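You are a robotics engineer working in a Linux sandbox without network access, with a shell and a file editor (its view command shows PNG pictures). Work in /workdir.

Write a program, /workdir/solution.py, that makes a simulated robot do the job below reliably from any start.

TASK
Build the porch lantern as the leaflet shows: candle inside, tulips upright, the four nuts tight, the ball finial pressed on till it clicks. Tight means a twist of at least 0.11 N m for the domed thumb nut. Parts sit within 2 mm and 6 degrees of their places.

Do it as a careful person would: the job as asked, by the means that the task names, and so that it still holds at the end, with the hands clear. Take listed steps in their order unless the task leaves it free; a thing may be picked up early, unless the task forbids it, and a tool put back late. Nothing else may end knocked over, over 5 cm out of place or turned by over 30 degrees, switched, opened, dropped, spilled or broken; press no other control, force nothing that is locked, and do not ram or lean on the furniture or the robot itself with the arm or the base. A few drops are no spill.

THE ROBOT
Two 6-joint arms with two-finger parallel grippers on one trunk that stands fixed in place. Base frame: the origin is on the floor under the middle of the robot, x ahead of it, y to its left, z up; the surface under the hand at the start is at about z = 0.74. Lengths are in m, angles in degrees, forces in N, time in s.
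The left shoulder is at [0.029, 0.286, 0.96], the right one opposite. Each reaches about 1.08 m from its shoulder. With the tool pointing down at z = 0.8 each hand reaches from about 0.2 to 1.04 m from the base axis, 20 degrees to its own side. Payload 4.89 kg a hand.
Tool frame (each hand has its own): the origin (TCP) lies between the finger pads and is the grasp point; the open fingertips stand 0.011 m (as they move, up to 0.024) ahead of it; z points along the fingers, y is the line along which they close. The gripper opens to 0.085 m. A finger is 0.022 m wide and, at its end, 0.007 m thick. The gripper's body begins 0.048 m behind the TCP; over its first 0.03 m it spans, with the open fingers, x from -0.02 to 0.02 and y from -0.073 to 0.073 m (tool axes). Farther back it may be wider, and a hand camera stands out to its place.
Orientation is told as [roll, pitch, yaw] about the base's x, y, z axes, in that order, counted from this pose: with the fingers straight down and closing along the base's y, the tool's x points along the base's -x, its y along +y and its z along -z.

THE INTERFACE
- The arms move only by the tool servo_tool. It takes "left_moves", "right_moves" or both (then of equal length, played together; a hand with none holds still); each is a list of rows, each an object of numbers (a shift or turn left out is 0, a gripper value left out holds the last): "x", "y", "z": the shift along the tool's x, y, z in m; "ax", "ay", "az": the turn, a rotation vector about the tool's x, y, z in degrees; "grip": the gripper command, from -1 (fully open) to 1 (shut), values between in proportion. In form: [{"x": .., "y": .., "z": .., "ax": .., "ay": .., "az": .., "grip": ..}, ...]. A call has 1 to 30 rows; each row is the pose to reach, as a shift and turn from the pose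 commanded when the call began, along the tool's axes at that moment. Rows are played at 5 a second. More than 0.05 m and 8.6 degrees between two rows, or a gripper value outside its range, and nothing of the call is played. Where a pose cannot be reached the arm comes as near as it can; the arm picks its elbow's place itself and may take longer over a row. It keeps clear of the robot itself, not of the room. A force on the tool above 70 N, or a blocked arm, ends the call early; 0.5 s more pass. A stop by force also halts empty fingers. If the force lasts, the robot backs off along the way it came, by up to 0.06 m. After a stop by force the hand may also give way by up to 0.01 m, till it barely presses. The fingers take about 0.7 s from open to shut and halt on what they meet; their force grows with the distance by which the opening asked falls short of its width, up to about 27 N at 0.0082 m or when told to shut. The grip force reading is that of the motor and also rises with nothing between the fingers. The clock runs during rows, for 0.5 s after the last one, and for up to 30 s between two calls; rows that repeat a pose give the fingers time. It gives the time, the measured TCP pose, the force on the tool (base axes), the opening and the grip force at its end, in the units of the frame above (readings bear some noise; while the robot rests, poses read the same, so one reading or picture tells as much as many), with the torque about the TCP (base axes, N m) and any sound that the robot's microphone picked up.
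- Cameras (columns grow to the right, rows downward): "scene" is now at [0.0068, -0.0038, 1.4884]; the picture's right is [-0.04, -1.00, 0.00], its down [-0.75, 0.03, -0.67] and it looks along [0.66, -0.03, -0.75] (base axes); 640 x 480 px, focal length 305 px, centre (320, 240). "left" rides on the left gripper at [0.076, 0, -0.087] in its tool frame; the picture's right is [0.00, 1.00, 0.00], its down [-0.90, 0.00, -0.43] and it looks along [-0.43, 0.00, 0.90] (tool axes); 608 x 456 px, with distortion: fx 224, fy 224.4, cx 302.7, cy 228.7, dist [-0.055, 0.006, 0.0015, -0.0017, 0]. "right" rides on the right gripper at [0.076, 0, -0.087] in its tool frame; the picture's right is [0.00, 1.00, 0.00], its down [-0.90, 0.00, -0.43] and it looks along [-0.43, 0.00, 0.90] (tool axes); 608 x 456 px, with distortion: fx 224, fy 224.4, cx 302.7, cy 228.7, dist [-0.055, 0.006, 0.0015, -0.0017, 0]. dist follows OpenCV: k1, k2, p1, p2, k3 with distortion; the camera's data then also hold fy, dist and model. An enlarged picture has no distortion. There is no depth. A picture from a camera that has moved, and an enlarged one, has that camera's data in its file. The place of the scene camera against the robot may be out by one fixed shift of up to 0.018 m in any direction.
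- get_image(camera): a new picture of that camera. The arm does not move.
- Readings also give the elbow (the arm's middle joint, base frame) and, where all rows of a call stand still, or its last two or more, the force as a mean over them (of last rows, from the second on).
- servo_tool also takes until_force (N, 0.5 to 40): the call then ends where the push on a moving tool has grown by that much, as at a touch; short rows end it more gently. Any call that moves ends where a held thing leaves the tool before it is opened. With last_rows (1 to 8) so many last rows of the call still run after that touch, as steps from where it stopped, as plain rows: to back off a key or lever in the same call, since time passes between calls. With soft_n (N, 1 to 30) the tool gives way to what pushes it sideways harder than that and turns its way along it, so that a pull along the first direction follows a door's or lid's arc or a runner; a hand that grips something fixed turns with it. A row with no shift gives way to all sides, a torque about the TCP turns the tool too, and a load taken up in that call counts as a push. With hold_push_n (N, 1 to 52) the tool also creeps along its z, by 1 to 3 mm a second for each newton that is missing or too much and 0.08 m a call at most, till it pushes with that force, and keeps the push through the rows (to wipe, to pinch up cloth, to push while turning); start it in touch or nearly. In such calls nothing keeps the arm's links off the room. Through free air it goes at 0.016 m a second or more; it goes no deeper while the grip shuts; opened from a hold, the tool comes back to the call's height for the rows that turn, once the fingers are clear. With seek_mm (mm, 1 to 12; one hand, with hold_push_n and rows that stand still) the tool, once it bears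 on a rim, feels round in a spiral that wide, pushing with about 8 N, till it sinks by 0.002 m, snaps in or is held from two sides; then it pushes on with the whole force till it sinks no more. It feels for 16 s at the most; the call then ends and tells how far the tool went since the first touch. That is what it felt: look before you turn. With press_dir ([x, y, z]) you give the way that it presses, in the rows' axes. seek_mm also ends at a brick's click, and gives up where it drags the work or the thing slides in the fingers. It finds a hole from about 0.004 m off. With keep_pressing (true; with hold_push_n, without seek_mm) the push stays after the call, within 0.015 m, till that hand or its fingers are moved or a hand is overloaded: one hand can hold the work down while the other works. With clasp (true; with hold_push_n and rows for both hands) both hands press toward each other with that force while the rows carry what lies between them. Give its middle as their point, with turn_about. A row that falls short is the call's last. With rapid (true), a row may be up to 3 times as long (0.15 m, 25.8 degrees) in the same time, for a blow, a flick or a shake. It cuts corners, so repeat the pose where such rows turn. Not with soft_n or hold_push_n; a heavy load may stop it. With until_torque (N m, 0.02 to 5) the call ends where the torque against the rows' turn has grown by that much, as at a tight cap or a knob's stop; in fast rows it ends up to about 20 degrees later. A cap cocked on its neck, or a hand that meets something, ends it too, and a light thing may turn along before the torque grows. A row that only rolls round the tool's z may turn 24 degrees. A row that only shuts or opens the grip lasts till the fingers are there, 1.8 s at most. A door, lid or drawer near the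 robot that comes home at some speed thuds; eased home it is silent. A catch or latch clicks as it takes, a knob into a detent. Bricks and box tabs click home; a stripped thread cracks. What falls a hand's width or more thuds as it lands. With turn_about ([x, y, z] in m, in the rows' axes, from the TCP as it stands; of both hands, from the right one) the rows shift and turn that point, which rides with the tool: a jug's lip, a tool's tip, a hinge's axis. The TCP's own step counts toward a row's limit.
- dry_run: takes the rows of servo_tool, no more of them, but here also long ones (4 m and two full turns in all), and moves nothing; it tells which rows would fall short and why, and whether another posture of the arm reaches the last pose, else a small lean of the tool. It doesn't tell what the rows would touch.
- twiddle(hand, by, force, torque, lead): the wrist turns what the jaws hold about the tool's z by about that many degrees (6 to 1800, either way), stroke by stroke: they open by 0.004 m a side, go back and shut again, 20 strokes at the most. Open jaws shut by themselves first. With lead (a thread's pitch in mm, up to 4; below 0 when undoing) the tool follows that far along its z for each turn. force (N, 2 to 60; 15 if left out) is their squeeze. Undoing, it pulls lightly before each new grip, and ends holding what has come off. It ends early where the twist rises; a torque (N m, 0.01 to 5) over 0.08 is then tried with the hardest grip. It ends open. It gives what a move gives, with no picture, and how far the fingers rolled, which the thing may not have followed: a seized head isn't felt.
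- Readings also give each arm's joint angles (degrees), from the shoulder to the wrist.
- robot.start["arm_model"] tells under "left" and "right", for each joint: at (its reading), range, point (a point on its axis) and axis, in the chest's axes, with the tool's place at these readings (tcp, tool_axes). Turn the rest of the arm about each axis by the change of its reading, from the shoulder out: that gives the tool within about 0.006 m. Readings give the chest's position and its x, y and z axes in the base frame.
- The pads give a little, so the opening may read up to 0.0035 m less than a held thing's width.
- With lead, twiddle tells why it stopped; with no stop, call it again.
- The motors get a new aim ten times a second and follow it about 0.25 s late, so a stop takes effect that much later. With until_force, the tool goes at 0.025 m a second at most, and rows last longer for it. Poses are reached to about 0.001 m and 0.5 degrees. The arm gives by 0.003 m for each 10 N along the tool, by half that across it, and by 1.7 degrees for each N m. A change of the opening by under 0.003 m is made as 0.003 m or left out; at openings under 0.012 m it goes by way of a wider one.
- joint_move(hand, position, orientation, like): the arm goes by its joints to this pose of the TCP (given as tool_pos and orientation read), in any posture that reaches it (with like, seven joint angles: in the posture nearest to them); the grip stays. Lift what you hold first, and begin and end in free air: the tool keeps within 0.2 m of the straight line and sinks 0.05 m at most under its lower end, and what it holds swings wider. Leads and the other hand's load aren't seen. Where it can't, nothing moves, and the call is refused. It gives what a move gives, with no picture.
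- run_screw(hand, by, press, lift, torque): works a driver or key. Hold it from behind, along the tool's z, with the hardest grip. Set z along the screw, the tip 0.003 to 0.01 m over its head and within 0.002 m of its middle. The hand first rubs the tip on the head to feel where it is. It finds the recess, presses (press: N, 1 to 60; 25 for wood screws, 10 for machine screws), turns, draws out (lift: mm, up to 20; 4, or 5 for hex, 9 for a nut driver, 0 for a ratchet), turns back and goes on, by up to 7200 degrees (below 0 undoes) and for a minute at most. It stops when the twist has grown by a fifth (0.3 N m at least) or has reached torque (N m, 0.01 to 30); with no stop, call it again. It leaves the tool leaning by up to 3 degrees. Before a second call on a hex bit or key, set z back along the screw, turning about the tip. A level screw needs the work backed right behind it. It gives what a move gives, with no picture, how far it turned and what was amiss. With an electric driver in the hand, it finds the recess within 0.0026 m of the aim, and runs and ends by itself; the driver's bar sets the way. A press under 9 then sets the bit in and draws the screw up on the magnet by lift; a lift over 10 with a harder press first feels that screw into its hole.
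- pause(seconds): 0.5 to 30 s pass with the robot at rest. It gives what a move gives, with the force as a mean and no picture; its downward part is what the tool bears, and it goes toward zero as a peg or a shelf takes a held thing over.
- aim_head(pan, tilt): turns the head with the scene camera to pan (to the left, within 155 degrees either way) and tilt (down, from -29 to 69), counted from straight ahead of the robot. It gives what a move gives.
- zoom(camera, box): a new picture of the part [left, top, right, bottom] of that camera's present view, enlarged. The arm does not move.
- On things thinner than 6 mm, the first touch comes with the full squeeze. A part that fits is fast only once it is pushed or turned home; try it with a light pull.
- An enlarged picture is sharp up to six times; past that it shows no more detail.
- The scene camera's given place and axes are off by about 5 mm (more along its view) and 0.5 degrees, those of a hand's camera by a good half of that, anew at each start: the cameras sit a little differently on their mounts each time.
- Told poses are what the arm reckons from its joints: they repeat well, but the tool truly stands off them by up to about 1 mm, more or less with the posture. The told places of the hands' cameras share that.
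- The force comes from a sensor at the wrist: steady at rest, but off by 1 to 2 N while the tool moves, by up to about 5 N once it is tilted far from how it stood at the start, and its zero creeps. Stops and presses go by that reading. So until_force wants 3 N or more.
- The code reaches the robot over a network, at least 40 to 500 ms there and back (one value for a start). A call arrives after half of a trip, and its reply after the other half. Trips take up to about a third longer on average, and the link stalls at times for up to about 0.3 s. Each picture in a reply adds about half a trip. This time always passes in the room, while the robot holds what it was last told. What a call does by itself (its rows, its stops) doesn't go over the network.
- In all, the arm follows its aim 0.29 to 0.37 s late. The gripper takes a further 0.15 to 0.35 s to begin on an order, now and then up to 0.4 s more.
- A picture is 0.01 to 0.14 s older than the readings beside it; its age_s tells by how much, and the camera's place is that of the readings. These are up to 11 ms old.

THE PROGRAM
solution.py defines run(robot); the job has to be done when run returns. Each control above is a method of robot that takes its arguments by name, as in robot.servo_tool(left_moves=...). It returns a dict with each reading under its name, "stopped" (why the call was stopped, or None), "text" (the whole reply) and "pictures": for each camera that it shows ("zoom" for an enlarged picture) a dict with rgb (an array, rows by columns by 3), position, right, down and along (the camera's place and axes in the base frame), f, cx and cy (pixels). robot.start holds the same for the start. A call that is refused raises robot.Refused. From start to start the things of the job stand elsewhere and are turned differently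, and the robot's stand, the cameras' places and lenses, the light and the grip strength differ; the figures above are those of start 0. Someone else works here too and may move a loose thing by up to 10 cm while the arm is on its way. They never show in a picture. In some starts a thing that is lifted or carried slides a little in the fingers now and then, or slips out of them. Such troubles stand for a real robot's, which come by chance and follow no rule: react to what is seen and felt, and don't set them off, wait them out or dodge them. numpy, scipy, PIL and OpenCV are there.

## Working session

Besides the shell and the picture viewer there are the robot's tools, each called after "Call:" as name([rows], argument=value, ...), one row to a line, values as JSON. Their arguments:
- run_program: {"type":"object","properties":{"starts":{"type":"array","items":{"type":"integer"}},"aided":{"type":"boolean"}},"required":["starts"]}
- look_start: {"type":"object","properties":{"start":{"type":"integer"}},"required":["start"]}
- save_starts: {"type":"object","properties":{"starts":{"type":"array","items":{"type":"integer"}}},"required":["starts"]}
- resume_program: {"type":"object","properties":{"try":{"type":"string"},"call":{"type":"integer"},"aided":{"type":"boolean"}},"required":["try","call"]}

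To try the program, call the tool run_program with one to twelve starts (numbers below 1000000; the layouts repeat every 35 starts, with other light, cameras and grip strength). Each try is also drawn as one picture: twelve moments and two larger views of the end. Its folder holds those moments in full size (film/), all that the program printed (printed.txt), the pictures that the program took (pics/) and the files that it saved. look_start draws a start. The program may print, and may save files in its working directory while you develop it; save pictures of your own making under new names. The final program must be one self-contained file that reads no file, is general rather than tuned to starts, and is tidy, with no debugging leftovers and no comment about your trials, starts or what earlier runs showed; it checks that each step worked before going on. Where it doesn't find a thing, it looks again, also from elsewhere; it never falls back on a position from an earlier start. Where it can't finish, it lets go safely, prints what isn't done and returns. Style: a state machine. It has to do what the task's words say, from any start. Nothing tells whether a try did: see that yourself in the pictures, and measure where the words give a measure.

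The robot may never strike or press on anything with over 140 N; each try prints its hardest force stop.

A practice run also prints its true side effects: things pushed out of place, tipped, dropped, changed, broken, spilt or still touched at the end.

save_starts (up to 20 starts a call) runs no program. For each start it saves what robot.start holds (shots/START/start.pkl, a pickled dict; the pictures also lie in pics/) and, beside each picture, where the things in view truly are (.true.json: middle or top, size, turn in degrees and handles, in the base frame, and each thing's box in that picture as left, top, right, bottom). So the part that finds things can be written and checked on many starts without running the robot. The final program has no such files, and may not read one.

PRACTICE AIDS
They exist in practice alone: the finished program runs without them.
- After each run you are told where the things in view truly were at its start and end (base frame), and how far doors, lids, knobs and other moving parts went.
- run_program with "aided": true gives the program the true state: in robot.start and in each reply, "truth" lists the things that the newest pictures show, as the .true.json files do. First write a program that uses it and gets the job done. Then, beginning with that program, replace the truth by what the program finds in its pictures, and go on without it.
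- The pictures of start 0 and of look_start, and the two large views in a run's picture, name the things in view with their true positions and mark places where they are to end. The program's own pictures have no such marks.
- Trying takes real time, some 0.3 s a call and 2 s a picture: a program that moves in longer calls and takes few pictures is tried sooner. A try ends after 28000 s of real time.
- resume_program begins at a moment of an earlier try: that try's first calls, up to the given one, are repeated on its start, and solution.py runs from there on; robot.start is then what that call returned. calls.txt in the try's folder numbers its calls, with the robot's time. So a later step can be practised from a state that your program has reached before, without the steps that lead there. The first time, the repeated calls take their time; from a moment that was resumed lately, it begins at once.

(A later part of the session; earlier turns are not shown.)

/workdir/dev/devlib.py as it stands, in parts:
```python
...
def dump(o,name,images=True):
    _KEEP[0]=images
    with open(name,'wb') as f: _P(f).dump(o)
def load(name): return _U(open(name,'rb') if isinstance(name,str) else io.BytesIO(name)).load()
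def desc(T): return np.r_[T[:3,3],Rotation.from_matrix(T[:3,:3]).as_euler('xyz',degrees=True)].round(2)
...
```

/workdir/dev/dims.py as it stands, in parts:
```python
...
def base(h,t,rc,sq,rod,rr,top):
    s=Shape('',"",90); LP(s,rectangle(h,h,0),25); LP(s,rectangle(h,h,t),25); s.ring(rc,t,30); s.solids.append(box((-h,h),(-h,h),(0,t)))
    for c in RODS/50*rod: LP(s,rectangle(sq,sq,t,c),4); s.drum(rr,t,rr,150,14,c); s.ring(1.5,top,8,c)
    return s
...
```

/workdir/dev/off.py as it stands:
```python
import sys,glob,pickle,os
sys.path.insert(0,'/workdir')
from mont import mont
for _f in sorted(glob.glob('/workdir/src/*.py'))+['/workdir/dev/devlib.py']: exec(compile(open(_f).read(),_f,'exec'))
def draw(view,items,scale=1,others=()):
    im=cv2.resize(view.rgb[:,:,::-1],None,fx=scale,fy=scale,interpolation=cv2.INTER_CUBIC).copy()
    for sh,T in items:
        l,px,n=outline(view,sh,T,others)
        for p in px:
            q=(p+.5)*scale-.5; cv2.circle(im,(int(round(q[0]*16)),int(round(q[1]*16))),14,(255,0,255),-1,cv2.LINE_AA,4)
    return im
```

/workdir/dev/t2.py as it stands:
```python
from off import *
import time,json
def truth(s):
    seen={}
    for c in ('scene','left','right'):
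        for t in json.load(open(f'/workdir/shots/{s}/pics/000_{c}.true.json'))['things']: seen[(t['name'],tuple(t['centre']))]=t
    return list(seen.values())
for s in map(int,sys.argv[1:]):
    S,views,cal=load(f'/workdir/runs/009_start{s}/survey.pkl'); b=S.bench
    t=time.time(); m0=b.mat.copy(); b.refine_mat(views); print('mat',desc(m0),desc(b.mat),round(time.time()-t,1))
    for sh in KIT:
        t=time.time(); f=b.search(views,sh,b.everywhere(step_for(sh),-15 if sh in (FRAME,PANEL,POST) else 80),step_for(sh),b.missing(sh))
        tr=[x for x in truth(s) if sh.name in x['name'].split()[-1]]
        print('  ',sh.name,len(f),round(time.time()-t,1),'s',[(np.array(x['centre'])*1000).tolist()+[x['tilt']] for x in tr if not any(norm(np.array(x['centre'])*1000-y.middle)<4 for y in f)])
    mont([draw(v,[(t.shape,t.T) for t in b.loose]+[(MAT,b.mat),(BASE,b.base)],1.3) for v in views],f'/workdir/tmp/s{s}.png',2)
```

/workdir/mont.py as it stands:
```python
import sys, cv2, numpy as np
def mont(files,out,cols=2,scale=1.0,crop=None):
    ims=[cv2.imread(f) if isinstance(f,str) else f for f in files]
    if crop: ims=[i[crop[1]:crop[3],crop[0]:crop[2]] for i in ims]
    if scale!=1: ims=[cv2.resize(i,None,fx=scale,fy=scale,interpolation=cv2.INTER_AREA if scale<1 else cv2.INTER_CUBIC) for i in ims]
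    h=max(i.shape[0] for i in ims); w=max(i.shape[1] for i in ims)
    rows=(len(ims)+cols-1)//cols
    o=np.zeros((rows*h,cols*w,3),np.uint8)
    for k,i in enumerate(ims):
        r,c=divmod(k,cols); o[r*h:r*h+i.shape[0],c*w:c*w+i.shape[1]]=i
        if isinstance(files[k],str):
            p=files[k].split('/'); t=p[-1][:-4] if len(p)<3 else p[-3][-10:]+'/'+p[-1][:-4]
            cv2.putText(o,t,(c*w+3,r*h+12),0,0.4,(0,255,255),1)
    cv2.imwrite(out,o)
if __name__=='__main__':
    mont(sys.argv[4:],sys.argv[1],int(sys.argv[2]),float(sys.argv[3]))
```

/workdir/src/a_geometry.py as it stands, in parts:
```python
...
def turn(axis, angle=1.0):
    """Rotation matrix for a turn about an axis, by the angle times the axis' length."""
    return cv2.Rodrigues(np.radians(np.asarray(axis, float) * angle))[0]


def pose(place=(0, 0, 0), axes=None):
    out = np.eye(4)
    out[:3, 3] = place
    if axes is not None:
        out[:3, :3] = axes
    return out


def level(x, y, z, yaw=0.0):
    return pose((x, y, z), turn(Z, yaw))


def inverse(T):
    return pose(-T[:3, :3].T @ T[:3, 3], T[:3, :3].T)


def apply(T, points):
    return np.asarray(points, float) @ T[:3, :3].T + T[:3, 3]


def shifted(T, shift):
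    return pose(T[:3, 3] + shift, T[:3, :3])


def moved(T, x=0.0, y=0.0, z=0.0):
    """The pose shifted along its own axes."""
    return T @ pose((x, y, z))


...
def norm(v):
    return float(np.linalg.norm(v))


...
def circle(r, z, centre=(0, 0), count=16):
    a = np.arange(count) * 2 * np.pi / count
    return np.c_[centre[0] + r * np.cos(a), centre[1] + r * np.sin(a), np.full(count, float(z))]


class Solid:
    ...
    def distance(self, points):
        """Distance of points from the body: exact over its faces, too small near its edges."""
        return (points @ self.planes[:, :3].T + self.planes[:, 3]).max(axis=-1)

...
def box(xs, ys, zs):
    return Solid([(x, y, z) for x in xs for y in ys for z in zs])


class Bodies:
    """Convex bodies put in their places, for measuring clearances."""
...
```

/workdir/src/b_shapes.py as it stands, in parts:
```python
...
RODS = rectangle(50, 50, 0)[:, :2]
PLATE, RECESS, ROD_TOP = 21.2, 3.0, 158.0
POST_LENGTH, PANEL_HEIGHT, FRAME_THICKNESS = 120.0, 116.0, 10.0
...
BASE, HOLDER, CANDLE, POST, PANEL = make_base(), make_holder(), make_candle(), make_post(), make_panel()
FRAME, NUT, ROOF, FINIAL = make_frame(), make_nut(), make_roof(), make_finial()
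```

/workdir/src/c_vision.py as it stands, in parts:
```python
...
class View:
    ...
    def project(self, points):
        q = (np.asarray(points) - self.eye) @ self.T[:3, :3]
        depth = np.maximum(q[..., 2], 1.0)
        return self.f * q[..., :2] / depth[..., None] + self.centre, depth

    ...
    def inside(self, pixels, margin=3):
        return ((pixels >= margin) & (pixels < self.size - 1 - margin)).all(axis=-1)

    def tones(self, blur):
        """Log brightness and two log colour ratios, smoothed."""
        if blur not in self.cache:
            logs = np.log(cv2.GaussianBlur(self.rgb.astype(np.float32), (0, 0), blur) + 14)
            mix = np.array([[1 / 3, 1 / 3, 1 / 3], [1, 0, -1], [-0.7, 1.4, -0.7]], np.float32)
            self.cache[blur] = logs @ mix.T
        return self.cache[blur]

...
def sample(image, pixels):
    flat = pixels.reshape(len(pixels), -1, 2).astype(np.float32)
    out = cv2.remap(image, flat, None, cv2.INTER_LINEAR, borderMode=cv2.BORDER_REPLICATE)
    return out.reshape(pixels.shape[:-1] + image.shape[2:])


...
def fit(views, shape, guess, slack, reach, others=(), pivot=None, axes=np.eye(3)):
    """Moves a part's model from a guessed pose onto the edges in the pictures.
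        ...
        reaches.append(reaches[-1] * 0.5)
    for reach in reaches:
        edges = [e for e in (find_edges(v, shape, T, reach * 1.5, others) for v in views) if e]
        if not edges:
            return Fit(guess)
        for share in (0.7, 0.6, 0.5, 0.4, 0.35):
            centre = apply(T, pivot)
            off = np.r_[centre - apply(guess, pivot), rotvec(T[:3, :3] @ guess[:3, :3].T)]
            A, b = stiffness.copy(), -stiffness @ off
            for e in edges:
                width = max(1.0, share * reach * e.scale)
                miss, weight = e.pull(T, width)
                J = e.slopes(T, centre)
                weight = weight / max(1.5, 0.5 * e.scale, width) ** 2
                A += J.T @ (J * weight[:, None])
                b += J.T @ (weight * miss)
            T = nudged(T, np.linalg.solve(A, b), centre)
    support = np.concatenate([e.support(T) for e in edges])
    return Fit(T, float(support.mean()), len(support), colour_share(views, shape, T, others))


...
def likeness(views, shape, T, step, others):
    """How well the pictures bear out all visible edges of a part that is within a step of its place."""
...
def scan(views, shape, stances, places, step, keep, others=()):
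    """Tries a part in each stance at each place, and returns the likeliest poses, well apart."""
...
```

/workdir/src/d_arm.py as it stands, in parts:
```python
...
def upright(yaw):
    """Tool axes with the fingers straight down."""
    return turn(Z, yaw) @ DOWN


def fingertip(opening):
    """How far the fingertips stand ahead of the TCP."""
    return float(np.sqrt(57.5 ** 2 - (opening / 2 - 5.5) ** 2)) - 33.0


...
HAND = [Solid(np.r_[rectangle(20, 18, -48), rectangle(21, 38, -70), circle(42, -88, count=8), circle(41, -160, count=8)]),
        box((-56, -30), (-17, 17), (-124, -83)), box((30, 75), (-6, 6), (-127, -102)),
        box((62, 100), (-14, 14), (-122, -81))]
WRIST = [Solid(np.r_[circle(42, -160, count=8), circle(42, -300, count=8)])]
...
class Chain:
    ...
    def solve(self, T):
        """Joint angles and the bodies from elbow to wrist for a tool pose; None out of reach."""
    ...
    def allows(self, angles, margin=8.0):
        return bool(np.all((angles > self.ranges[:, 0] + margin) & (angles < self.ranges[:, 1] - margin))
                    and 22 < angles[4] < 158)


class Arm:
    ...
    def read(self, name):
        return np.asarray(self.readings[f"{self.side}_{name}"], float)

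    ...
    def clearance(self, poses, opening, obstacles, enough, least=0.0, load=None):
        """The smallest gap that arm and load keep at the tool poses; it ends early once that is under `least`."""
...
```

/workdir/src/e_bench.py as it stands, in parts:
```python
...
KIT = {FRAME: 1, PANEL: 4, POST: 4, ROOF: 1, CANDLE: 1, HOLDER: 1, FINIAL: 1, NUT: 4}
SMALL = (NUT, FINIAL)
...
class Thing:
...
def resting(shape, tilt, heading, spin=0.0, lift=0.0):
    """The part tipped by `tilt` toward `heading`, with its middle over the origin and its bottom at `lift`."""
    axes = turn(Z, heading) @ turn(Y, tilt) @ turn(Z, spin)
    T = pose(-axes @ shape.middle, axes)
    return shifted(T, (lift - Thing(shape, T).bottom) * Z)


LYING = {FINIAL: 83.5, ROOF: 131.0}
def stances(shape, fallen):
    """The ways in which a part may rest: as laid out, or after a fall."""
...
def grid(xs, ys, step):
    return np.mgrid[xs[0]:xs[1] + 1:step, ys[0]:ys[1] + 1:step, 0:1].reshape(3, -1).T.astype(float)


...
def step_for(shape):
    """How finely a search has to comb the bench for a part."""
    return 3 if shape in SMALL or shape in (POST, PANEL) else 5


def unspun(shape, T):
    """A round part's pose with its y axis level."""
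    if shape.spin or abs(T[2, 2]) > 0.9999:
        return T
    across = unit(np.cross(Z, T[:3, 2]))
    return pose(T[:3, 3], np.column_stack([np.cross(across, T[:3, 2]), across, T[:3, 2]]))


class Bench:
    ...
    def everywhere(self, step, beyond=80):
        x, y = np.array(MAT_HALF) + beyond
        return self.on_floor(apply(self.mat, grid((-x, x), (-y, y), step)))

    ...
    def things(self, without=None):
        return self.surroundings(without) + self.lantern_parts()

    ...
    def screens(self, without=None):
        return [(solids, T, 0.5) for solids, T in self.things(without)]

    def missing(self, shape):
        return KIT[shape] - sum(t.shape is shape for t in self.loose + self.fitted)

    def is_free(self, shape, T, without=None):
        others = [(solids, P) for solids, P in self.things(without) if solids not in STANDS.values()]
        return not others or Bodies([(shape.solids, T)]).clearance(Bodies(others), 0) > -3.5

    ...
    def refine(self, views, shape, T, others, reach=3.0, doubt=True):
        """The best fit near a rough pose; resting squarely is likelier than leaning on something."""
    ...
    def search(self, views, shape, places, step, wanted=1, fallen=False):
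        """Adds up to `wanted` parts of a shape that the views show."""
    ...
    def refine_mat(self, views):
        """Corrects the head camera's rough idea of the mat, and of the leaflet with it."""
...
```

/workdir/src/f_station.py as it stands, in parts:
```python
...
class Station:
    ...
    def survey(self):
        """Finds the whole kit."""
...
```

View /workdir/tmp/s13.png

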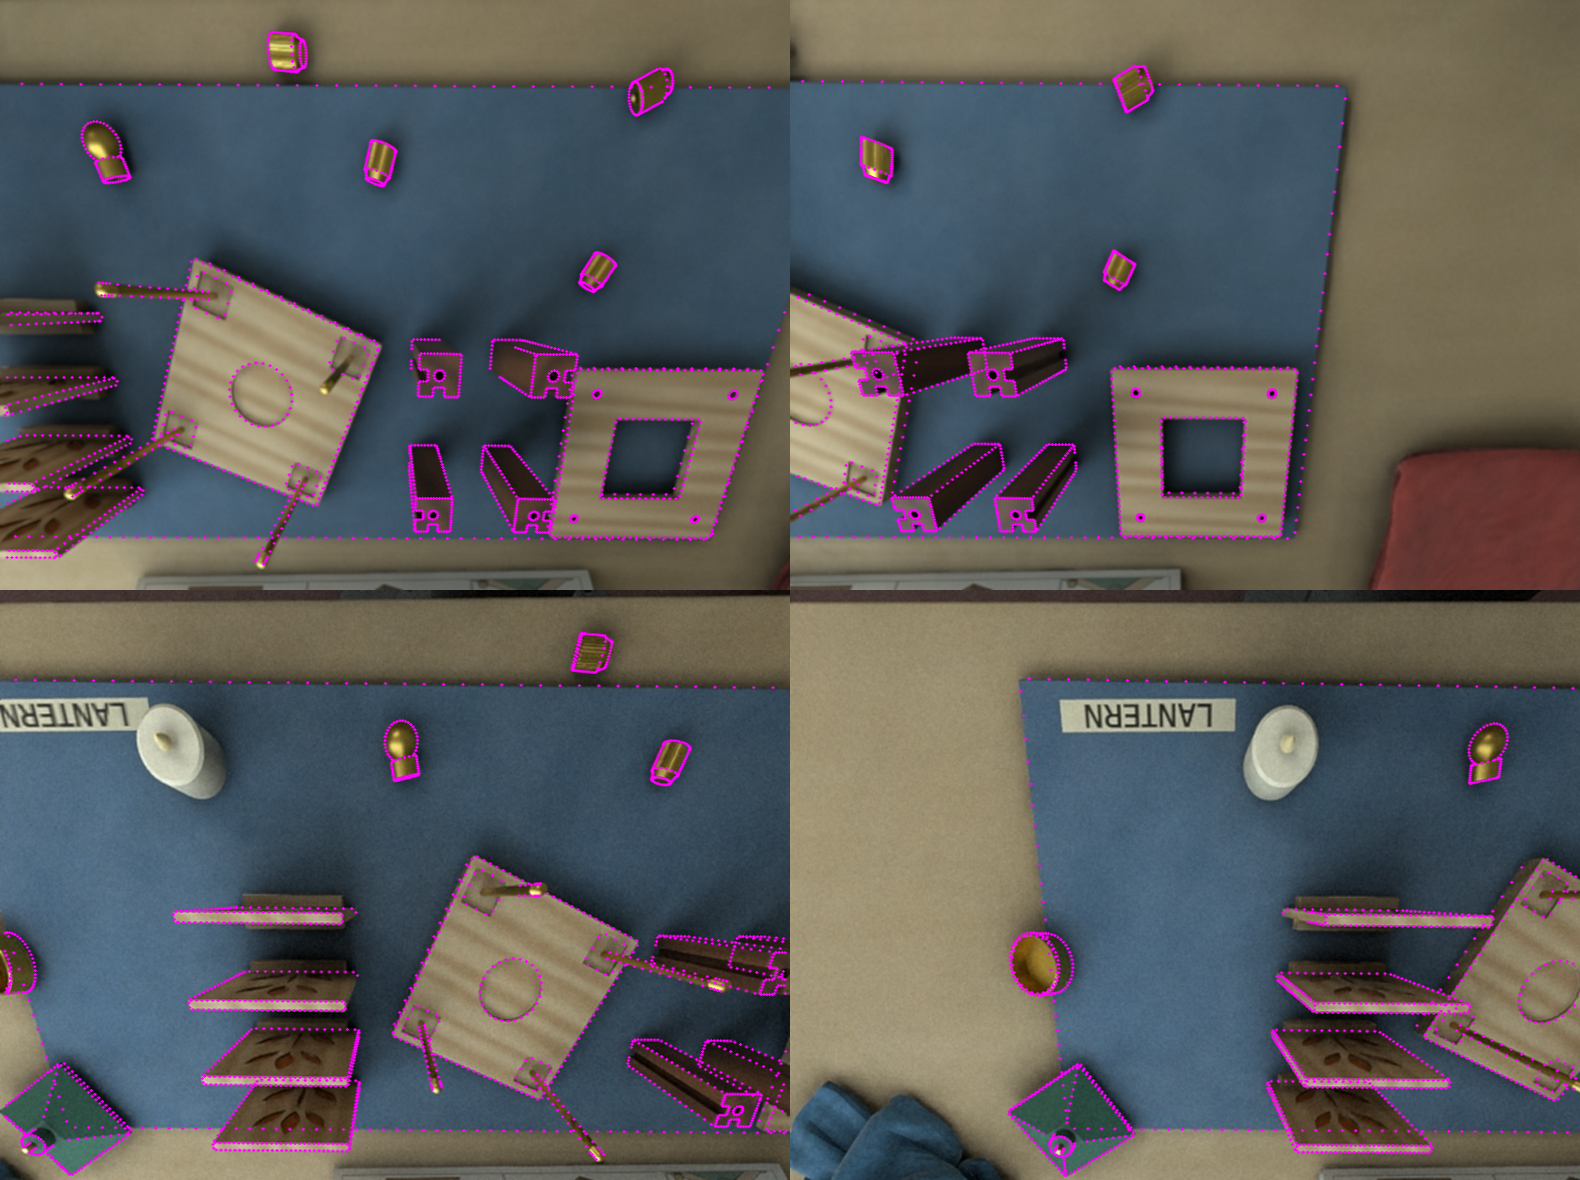

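```bash
cd /workdir/dev && cat > t3.py <<'P'
from off import *
for s,p in ((13,(278,-267)),(0,(508,48)),(2,(289,-242)),(4,(382,-283)),(22,(420,26))):
    S,views,cal=load(f'/workdir/runs/009_start{s}/survey.pkl')
    for v in views:
        px=v.project(CANDLE.filling+(*p,749))[0]; px=px[v.inside(px)]
        if len(px)<20: continue
        t=sample(v.tones(1.0),px[:,None])[:,0]; q=np.c_[t[:,0],t[:,1],t[:,2]-.15*t[:,1]]
        pm=v.project(apply(S.bench.mat,grid((-140,-100),(-300,300),20)))[0]; pm=pm[v.inside(pm)]; m=np.median(sample(v.tones(1.0),pm[:,None])[:,0],axis=0)
        print(s,np.percentile(q,10,axis=0),np.percentile(q,90,axis=0),'mat',m[1].round(2),(m[2]-.15*m[1]).round(2))
P
python3 t3.py
```

```text
13 [4.57 0.05 0.06] [5.35 0.12 0.09] mat -0.39 0.12
13 [5.11 0.05 0.06] [5.3  0.15 0.09] mat -0.4 0.12
0 [4.6  0.12 0.06] [5.12 0.2  0.08] mat -0.34 0.11
0 [4.73 0.15 0.05] [4.95 0.23 0.06] mat -0.3 0.09
2 [4.51 0.12 0.03] [5.25 0.29 0.05] mat -0.31 0.08
2 [5.14 0.12 0.03] [5.33 0.25 0.05] mat -0.31 0.08
4 [4.56 0.03 0.07] [5.28 0.13 0.09] mat -0.39 0.11
4 [5.01 0.04 0.07] [5.23 0.12 0.08] mat -0.39 0.11
22 [4.7  0.11 0.05] [5.15 0.17 0.06] mat -0.35 0.1
22 [4.3  0.11 0.05] [5.02 0.22 0.07] mat -0.36 0.1
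22 [5.04 0.13 0.05] [5.27 0.19 0.06] mat -0.32 0.1
```

```bash
cd /workdir/dev && cat > t3.py <<'P'
from off import *
S,views,cal=load(f'/workdir/runs/009_start13/survey.pkl'); b=S.bench; b.refine_mat(views)
for sh in (FRAME,PANEL,POST): b.search(views,sh,b.everywhere(step_for(sh),-15),step_for(sh),b.missing(sh))
r=scan(views,CANDLE,stances(CANDLE,False),b.everywhere(5),5,7,b.screens())
for T in r:
    f=fit(views,CANDLE,T,(6,6,3,1,1,8),6,b.screens()); print(desc(T),likeness(views,CANDLE,T,5,b.screens()),desc(f.T),f.score,f.colour,f.count,b.is_free(CANDLE,f.T))
T=level(278,-267,749); print(likeness(views,CANDLE,T,5,b.screens())); f=b.refine(views,CANDLE,T,b.screens()); print(desc(f.T),f.score,f.colour,f.count)
P
python3 t3.py | grep -v found
```

```text
[ 276.22 -268.15  748.25    0.      0.      0.  ] 0.8110678195953369 [ 278.24 -268.38  749.17   -0.23   -0.2    -4.55] 0.16860857425410386 0.9505953192710876 215 True
[602.75 212.48 740.25   0.     0.     0.  ] 0.5748467445373535 [604.73 213.98 742.98   0.06   0.13  -0.01] 0.653908841933026 0.9887307286262512 46 False
[ 254.94 -362.87  748.25    0.      0.      0.  ] 0.3128739595413208 [ 252.53 -360.24  747.54    1.37    0.36   -7.18] 0.30734355268980207 0.5721160173416138 175 True
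[ 250.14 -347.81  748.25    0.      0.      0.  ] 0.32022327184677124 [ 249.07 -348.67  745.19   -0.35    0.78   -3.82] 0.30637397061687416 0.5939462780952454 193 True
[ 573.08 -502.19  740.25    0.      0.      0.  ] 0.35760971903800964 [ 570.53 -501.39  741.24   -0.05    0.37    7.26] 0.37227631583345316 0.5105084776878357 92 True
[ 255.61 -312.88  748.25    0.      0.      0.  ] 0.27631109952926636 [ 253.37 -312.8   746.09    1.45   -1.18   -7.48] 0.2825998642468976 0.5880596041679382 217 True
[582.55 197.75 740.25   0.     0.     0.  ] 0.23593692481517792 [583.08 198.34 732.    -0.29   0.57   0.11] 0.2514385019740503 0.7824117541313171 196 False
0.8520145416259766
[ 278.02 -268.31  748.3    -0.01   -0.02   11.02] 0.732217363281237 0.9554500579833984 217
```

```bash
cd /workdir && python3 - <<'P'
s=open('src/c_vision.py').read()
s=s.replace('''            A, b = stiffness.copy(), -stiffness @ off
            for e in edges:
''','''            A, b = stiffness.copy(), -stiffness @ off
            if not shape.spin:
                A[3:, 3:] += 1e4 * np.outer(T[:3, 2], T[:3, 2])
            for e in edges:
''')
open('src/c_vision.py','w').write(s)
P
cd dev; (python3 t2.py 0 2 > ../tmp/o1.txt &  python3 t2.py 13 22 > ../tmp/o2.txt; wait); cat ../tmp/o1.txt ../tmp/o2.txt | sed 's/found a //' | grep -v -E '^(post|panel|frame|mat|   )'
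```

```text
roof at [ 633.1 -362.3  779.5], tilt 0, merit 0.72
candle at [508.   47.8 780.3], tilt 0, merit 0.68
holder at [ 537.5 -293.1  758. ], tilt 0, merit 0.62
finial at [ 554.3 -168.9  758.9], tilt 84, merit 0.81
nut at [606.7 345.5 757.3], tilt 90, merit 0.79
nut at [580.1 288.  757.3], tilt 90, merit 0.76
nut at [ 494.7 -214.5  757.3], tilt 90, merit 0.74
nut at [657.8  89.3 757.3], tilt 90, merit 0.70
roof at [ 580.  -362.7  780.8], tilt 0, merit 0.75
candle at [ 289.6 -243.1  782.2], tilt 0, merit 0.77
holder at [ 398.5 -377.5  758.3], tilt 0, merit 0.68
finial at [573.  -78.3 759.1], tilt 83, merit 0.70
nut at [295.6 273.  757.5], tilt 90, merit 0.75
nut at [312.7 195.5 757.5], tilt 90, merit 0.74
nut at [612.9 212.6 749.4], tilt 90, merit 0.71
nut at [389.4  71.5 757.5], tilt 90, merit 0.68
roof at [ 533.2 -424.9  779. ], tilt 0, merit 0.81
candle at [ 278.  -268.3  780.3], tilt 0, merit 0.73
holder at [ 401.4 -435.   754.9], tilt 20, merit 0.67
finial at [ 273.5 -133.6  758.8], tilt 83, merit 0.74
nut at [246.7 202.8 757.4], tilt 90, merit 0.77
nut at [343.3 186.3 757.4], tilt 90, merit 0.75
nut at [222.6 -16.3 743.6], tilt 83, merit 0.73
nut at [281.2  38.1 757.1], tilt 90, merit 0.66
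roof at [ 757.6 -361.1  778.4], tilt 13, merit 0.80
candle at [422.2  25.6 779.5], tilt 14, merit 0.64
holder at [ 496.2 -328.   757.8], tilt 0, merit 0.68
finial at [ 498.3 -227.6  758.8], tilt 83, merit 0.87
nut at [548.7 134.4 757.2], tilt 90, merit 0.79
nut at [457.4 269.2 757.1], tilt 90, merit 0.78
nut at [668.8  16.2 757.3], tilt 90, merit 0.74
nut at [ 538.9 -243.3  757.1], tilt 90, merit 0.70
```

```bash
cd /workdir/dev && cat > t3.py <<'P'
from off import *
import json
st=pickle.load(open('/workdir/shots/0/start.pkl','rb'))
class R: start=st
A=[Arm(R,dict(st),s) for s in('left','right')]
def top(a,p):
    z=None
    for h in range(800,1200,5):
        r=a.chain.solve(pose((*p,h),upright(0)))
        if r is not None and a.chain.allows(r[0]): z=h
    return z
rows=[]
for s in range(25):
    T=json.load(open(f'/workdir/shots/{s}/pics/000_scene.true.json'))['things']
    b=[t for t in T if 'base' in t['name']][0]; B=level(*(np.array(b['centre'])*1000),b['yaw'])
    rods=apply(B,np.c_[RODS,np.zeros(4)])[:,:2]
    rows.append((B[0,3],s,B[1,3],b['yaw'],[top(a,B[:2,3]) for a in A],[[top(a,r) for a in A] for r in rods[np.argsort(-rods[:,0])[:2]]]))
for r in sorted(rows,reverse=True): print(r)
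P
python3 t3.py | sed 's/np.float64//g'
```

```text
((775.0), 5, (46.0), -76.0, [1130, 1040], [[980, 950], [1120, None]])
((713.0), 11, (27.0), -162.0, [1195, 1155], [[1085, 1095], [1195, 1040]])
((682.0), 7, (3.0), 19.0, [1195, 1195], [[1110, 1160], [1195, 1120]])
((677.0), 20, (7.0), -90.0, [1195, 1195], [[1125, 1195], [1195, 1110]])
((635.0), 17, (-29.0), -90.0, [1195, 1195], [[1145, 1195], [1195, 1195]])
((634.0), 21, (-63.0), 88.0, [1195, 1195], [[1195, 1195], [1110, 1195]])
((615.0), 0, (-6.0), 87.0, [1195, 1195], [[1195, 1195], [1190, 1195]])
((614.0), 18, (121.0), -78.0, [1195, 1185], [[1195, 1155], [1195, 1065]])
((575.0), 1, (30.0), 91.0, [1195, 1195], [[1195, 1195], [1195, 1195]])
((554.0), 22, (-50.0), 180.0, [1195, 1195], [[1195, 1195], [1195, 1195]])
((552.0), 4, (-43.0), 80.0, [1195, 1195], [[1195, 1195], [1195, 1195]])
((535.0), 6, (60.0), -90.0, [1195, 1195], [[1195, 1195], [1195, 1195]])
((521.0), 8, (-66.0), -164.0, [1195, 1195], [[1195, 1195], [1195, 1195]])
((509.0), 15, (84.0), -81.0, [1195, 1195], [[1195, 1195], [1195, 1195]])
((485.0), 9, (110.0), -90.0, [1195, 1195], [[1195, 1195], [1195, 1195]])
((474.0), 3, (73.0), -89.0, [1195, 1195], [[1195, 1195], [1195, 1195]])
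((470.0), 12, (88.0), -92.0, [1195, 1195], [[1195, 1195], [1195, 1195]])
((452.0), 16, (73.0), 148.0, [1195, 1195], [[1195, 1195], [1195, 1195]])
((442.0), 24, (38.0), -112.0, [1195, 1195], [[1195, 1195], [1195, 1195]])
((427.0), 14, (-18.0), -100.0, [1195, 1195], [[1195, 1195], [1195, 1195]])
((421.0), 13, (-51.0), -114.0, [1195, 1195], [[1195, 1195], [1195, 1195]])
((412.0), 10, (-35.0), -14.0, [1195, 1195], [[1195, 1195], [1195, 1195]])
((410.0), 19, (65.0), 90.0, [1195, 1195], [[1195, 1195], [1195, 1195]])
((388.0), 2, (-53.0), -19.0, [1195, 1195], [[1195, 1195], [1195, 1195]])
((361.0), 23, (52.0), -80.0, [1195, 1195], [[1195, 1195], [1195, 1195]])
```

```bash
cd /workdir && cat > src/g_plan.py <<'P'
# ---------------------------------------------------------------- grips and places

SEAT = PLATE - RECESS
POST_TOP = SEAT + POST_LENGTH
DECK = POST_TOP + FRAME_THICKNESS
BACK = 50.0         # the last, straight stretch of the way to a part
HOVER = 14.0        # how far over its place a part is held while it is lined up


@dataclass(eq=False)
class Slot:
    shape: Shape
    T: np.ndarray       # the part's seat in the base's frame
    entry: float        # how far over its seat the part first meets the lantern


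def leaflet_order():
    """The steps of the leaflet; each is a list of places that may be filled in any order."""
    around = lambda shape, T, entry: [Slot(shape, level(0, 0, 0, 90 * k) @ T, entry) for k in range(4)]
    return [[Slot(HOLDER, level(0, 0, SEAT), RECESS)],
            [Slot(CANDLE, level(0, 0, SEAT + 2), 16)],
            around(POST, level(50, 50, SEAT), ROD_TOP - SEAT),
            around(PANEL, level(0, 50, PLATE), POST_TOP - PLATE),
            [Slot(FRAME, level(0, 0, POST_TOP), ROD_TOP - POST_TOP)],
            around(NUT, level(50, 50, DECK), ROD_TOP - DECK),
            [Slot(ROOF, level(0, 0, DECK - 8), 8)],
            [Slot(FINIAL, level(0, 0, DECK - 8 + 53.2), 8.8)]]


@dataclass
class Hold:
    """Where the fingers take a kind of part."""
    width: float
    gape: float         # the opening on the way in and out
    height: float       # where the fingers' middle line crosses the part's axis
    depth: float        # how far the fingertips reach past that point
    least_depth: float
    leans: tuple = (0, 15, 30)      # the leans of the hand with which the part can be fitted
    aside: tuple = (0,)


HOLDS = {HOLDER: Hold(43.8, 60, 14, 8, 2), CANDLE: Hold(38, 54, 36, 14, 3, (0, 15)),
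         POST: Hold(21.7, 36, 108, 16, 1.5, (0, 15, 30, -15, -30)),
         PANEL: Hold(5.2, 20, 104, 16, 8, (0, 15, 30, 45, -15, -30)),
         FRAME: Hold(35, 50, 10, 16, 5, (0,), (49.5, -49.5)), NUT: Hold(16.2, 27, 10, 7, 0.5, (0,)),
         ROOF: Hold(17.9, 32, 50, 9, 4), FINIAL: Hold(20.6, 31, 18.4, 9, 3.5)}


@dataclass
class Grip:
    T: np.ndarray       # the tool's pose in the part's frame
    lean: float         # between the fingers and the part's axis; above 0 the camera is on the low side


def grips(thing, leans, floor):
    """Ways to take a part as it rests, with the fingertips just off the floor."""
    hold, round_grip = HOLDS[thing.shape], thing.shape.spin == 0 or thing.shape is ROOF
    spins = range(0, 360, 15 if round_grip and thing.tilt < 45 else 180 if thing.shape is PANEL else 90)
    out = []
    for lean, spin, aside in itertools.product(leans, spins, hold.aside):
        axes = upright(spin) @ turn(Y, -lean)
        across, closing, along = (thing.T[:3, :3] @ axes)[2]
        if along > -0.35 or abs(closing) > 0.45:
            continue
        height, cosine, sine = hold.height, np.cos(np.radians(lean)), abs(np.sin(np.radians(lean)))
        for _ in range(2):
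            centre = turn(Z, spin) @ (0, aside, height)
            room = apply(thing.T, centre)[2] - floor - 1.0 - 11 * abs(across) - (hold.width / 2 + 7) * abs(closing)
            depth = min(hold.depth - (11 * sine if thing.shape is ROOF else 0), room / -along)
            if abs(lean) < 75 and thing.shape is not FRAME:
                height = max(hold.height, 1.0 + depth * cosine + 11 * sine)
        if depth >= hold.least_depth:
            out.append(Grip(pose(centre + (depth - fingertip(hold.width)) * axes[:, 2], axes), lean))
    return out


def spun(shape, T, step=15):
    """All the poses that put a part in the same place."""
    return [T @ level(0, 0, 0, spin) for spin in range(0, 360, shape.spin or step)]


@dataclass
class Plan:
    arm: Arm
    thing: Thing
    grip: Grip
    goal: np.ndarray        # the part's pose when it is let go
    slot: Slot = None       # None if the part is only set down, to be taken anew
    worth: float = 0.0


class Planner:
    """Chooses the arm, the grip and the way to put a part, so that nothing is touched."""

    def __init__(self, bench, thing):
        self.bench, self.thing, self.hold = bench, thing, HOLDS[thing.shape]
        self.things = Bodies(bench.things(thing))
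        self.room = Bodies(bench.room())

    def ease(self, arm, T, way):
        """How well a hand at T, and on its way there, keeps clear; None if it doesn't."""
        if arm.clearance([way[-1], T], self.hold.gape, self.room, 0.3, 0.3) < 0.3 \
                or arm.clearance([T], self.hold.gape, self.things, 1.0, 1.0) < 1.0:
            return None
        space = arm.clearance([shifted(T, 6 * Z)] + way, self.hold.gape, self.things, 10.0, 2.0)
        if space < 2.0:
            return None
        strain = abs(arm.chain.solve(T)[0][5]) / 120 + norm((T[:3, 3] - arm.chain.points[0])[:2]) / 150
        return space - strain

    def way_up(self, T, bottom):
        """Tool poses over T, till a held part is clear of all that stands on the bench."""
        rise = max(self.bench.skyline() + 16 - bottom, 40)
        return [shifted(T, share * rise * Z) for share in (0.15, 0.3, 0.5, 0.75, 1.0)]

    def takes(self, arms, leans):
        """The clear grips with their worth, the best first."""
        thing, out = self.thing, []
        floor = float(self.bench.floor(thing.middle + circle(14, 0, count=8)).max())
        for arm, grip in itertools.product(arms, grips(thing, leans, floor)):
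            T = thing.T @ grip.T
            ease = self.ease(arm, T, [moved(T, z=-BACK / 2), moved(T, z=-BACK)] + self.way_up(T, thing.bottom))
            if ease is not None:
                out.append((ease, arm, grip))
        return sorted(out, key=lambda take: -take[0])

    def put(self, arm, tool_in_part, goals):
        """The best of the part's goal poses for a grip, with its worth; None if none is clear."""
        best = None
        for goal in goals:
            T = goal @ tool_in_part
            ease = self.ease(arm, T, self.way_up(T, Thing(self.thing.shape, goal).bottom))
            if ease is not None and (best is None or ease > best[0]):
                best = ease, goal
        return best

    def fitting(self, arms, slots):
        """A plan that takes the part straight to one of the slots."""
        if self.thing.tilt > 40:
            return None
        for lean in self.hold.leans:
            plans = []
            for ease, arm, grip in self.takes(arms, [lean]):
                if len(plans) >= 8 or self.thing.shape.spin == 0 and any(plan.arm is arm for plan in plans):
                    continue
                for slot in slots:
                    put = self.put(arm, grip.T, spun(slot.shape, self.bench.base @ slot.T))
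                    if put:
                        plans.append(Plan(arm, self.thing, grip, put[1], slot, ease + put[0] - abs(lean) / 3))
            if plans:
                return max(plans, key=lambda plan: plan.worth)
        return None

    def setting_down(self, arm, tool_in_part, tilt):
        """A free spot of the mat, and the pose in which a held part can be left on it."""
        shape = self.thing.shape
        for spot in self.bench.free_spots(self.thing):
            rests = [resting(shape, tilt, heading) for heading in range(0, 360, 30)]
            put = self.put(arm, tool_in_part, [shifted(T, spot) for T in rests])
            if put:
                return put
        return None

    def staging(self, arms):
        """A plan that stands the part up on a free spot or, where it is too cramped for that, moves it there."""
        lying = LYING.get(self.thing.shape, 90.0)
        if self.thing.tilt < 40:
            rounds = [((0, 15, -15, 30, -30), 0.0)]
        elif self.thing.tilt > 150:
            rounds = [((135, -135, 125, -125, 145, -145), lying)]
        else:
            leans = (-55, -60, 40, -48, -66, 33) if self.thing.shape is not ROOF else (-65, -72)
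            rounds = [((lean,), 0.0) for lean in leans] + [((90, -90, 75, -75, 105, -105), lying)]
        for leans, tilt in rounds:
            for ease, arm, grip in self.takes(arms, leans)[:4]:
                put = self.setting_down(arm, grip.T, tilt)
                if put:
                    return Plan(arm, self.thing, grip, put[1], None, ease + put[0] - 100)
        return None
P
python3 - <<'P'
s=open('/workdir/src/e_bench.py').read()
s=s.replace('''    def missing(self''','''    def skyline(self):
        """The height that nothing of the kit reaches over."""
        return max([self.base[2, 3] + ROD_TOP] + [Thing(t.shape, self.base @ t.T).top for t in self.fitted])

    def free_spots(self, thing):
        """Spots on the mat with room round them, the handiest first."""
        spots = self.everywhere(15, -30 - thing.shape.radius / 2)
        room = np.full(len(spots), 200.0)
        for solids, T in self.things(thing):
            for solid, height in itertools.product(solids, (5, 40)):
                room = np.minimum(room, solid.distance(apply(inverse(T), spots + height * Z)))
        worth = np.minimum(room - thing.shape.radius, 55) - 0.03 * np.linalg.norm(spots - thing.middle, axis=1)
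        out = []
        while len(out) < 8 and worth.max() > 0:
            out.append(spots[np.argmax(worth)])
            worth[np.linalg.norm(spots - out[-1], axis=1) < 50] = -1
        return out

    def missing(self''')
open('/workdir/src/e_bench.py','w').write(s)
s=open('/workdir/src/d_arm.py').read()
s=s.replace('''        box((-56, -30), (-17, 17), (-124, -83)), box((30, 75), (-6, 6), (-127, -102)),
        box((62, 100), (-14, 14), (-122, -81))]''','''        box((-58, -30), (-19, 19), (-126, -81)), box((30, 75), (-8, 8), (-129, -100)),
        box((60, 102), (-16, 16), (-124, -79))]''')
open('/workdir/src/d_arm.py','w').write(s)
P
cat > dev/t4.py <<'P'
from off import *
import time
for s in map(int,sys.argv[1:]):
    f=f'/workdir/tmp/S{s}.pkl'
    if not os.path.exists(f):
        S,views,cal=load(f'/workdir/runs/009_start{s}/survey.pkl'); b=S.bench; b.refine_mat(views)
        for sh in KIT: b.search(views,sh,b.everywhere(step_for(sh),-15 if sh in (FRAME,PANEL,POST) else 80),step_for(sh),b.missing(sh))
        b.surveyed=True; dump(S,f,False)
    S=load(f); b=S.bench
    for step in leaflet_order():
        step=list(step)
        while step:
            t=time.time(); sh=step[0].shape
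            step.sort(key=lambda sl:-(b.base@sl.T)[0,3])
            plans=[]
            for th in [x for x in b.loose if x.shape is sh]:
                P=Planner(b,th); p=P.fitting(S.arms,step[:1]) or P.staging(S.arms)
                if p: plans.append(p)
                if p and sh in SMALL: break
            if not plans: print(s,sh.name,'NO PLAN'); break
            p=max(plans,key=lambda p:p.worth)
            print(s,sh.name,p.arm.side,'lean',p.grip.lean,'slot' if p.slot else 'stage',round(p.worth,1),desc(p.thing.T@p.grip.T).round(),desc(p.goal@p.grip.T).round(),round(time.time()-t,1))
            if p.slot: b.loose.remove(p.thing); b.fitted.append(Thing(sh,p.slot.T)); step.remove(p.slot)
            else: p.thing.T=unspun(sh,p.goal)
P
cd dev; (python3 t4.py 0 22 > ../tmp/o1.txt &  python3 t4.py 13 2 > ../tmp/o2.txt; wait); cat ../tmp/o1.txt ../tmp/o2.txt | grep -v found
```

```text
Still running in the background as job /tmp/bash_jobs.1000/ba5f05c2eb14 (pid 2234).
```

```bash
cd /workdir; kill -- -$(cat /tmp/bash_jobs.1000/ba5f05c2eb14/pid); sleep 1; cd dev; cat > t5.py <<'P'
from off import *
import time,cProfile,pstats
S=load('/workdir/tmp/S0.pkl'); b=S.bench
th=[x for x in b.loose if x.shape is HOLDER][0]
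pr=cProfile.Profile(); pr.enable()
p=Planner(b,th).fitting(S.arms,leaflet_order()[0])
pr.disable(); print(p and p.worth); pstats.Stats(pr).sort_stats('cumtime').print_stats(14)
P
timeout 200 python3 t5.py | cut -c1-150
```

```text
11.965407179150624
         1472012 function calls (1472011 primitive calls) in 2.163 seconds

   Ordered by: cumulative time
   List reduced from 144 to 14 due to restriction <14>

   ncalls  tottime  percall  cumtime  percall filename:lineno(function)
        1    0.000    0.000    2.161    2.161 /workdir/src/g_plan.py:137(fitting)
       96    0.004    0.000    2.144    0.022 /workdir/src/g_plan.py:100(ease)
      252    0.022    0.000    2.011    0.008 /workdir/src/d_arm.py:191(clearance)
      831    0.176    0.000    1.546    0.002 /workdir/src/d_arm.py:62(solve)
        1    0.001    0.001    1.273    1.273 /workdir/src/g_plan.py:116(takes)
        2    0.001    0.000    0.886    0.443 /workdir/src/g_plan.py:127(put)
     3324    0.015    0.000    0.539    0.000 /workdir/src/a_geometry.py:70(swing)
     5817    0.065    0.000    0.431    0.000 /workdir/src/a_geometry.py:57(signed_angle)
      757    0.064    0.000    0.267    0.000 /workdir/src/a_geometry.py:134(clearance)
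      759    0.079    0.000    0.263    0.000 /workdir/src/a_geometry.py:128(__init__)
```

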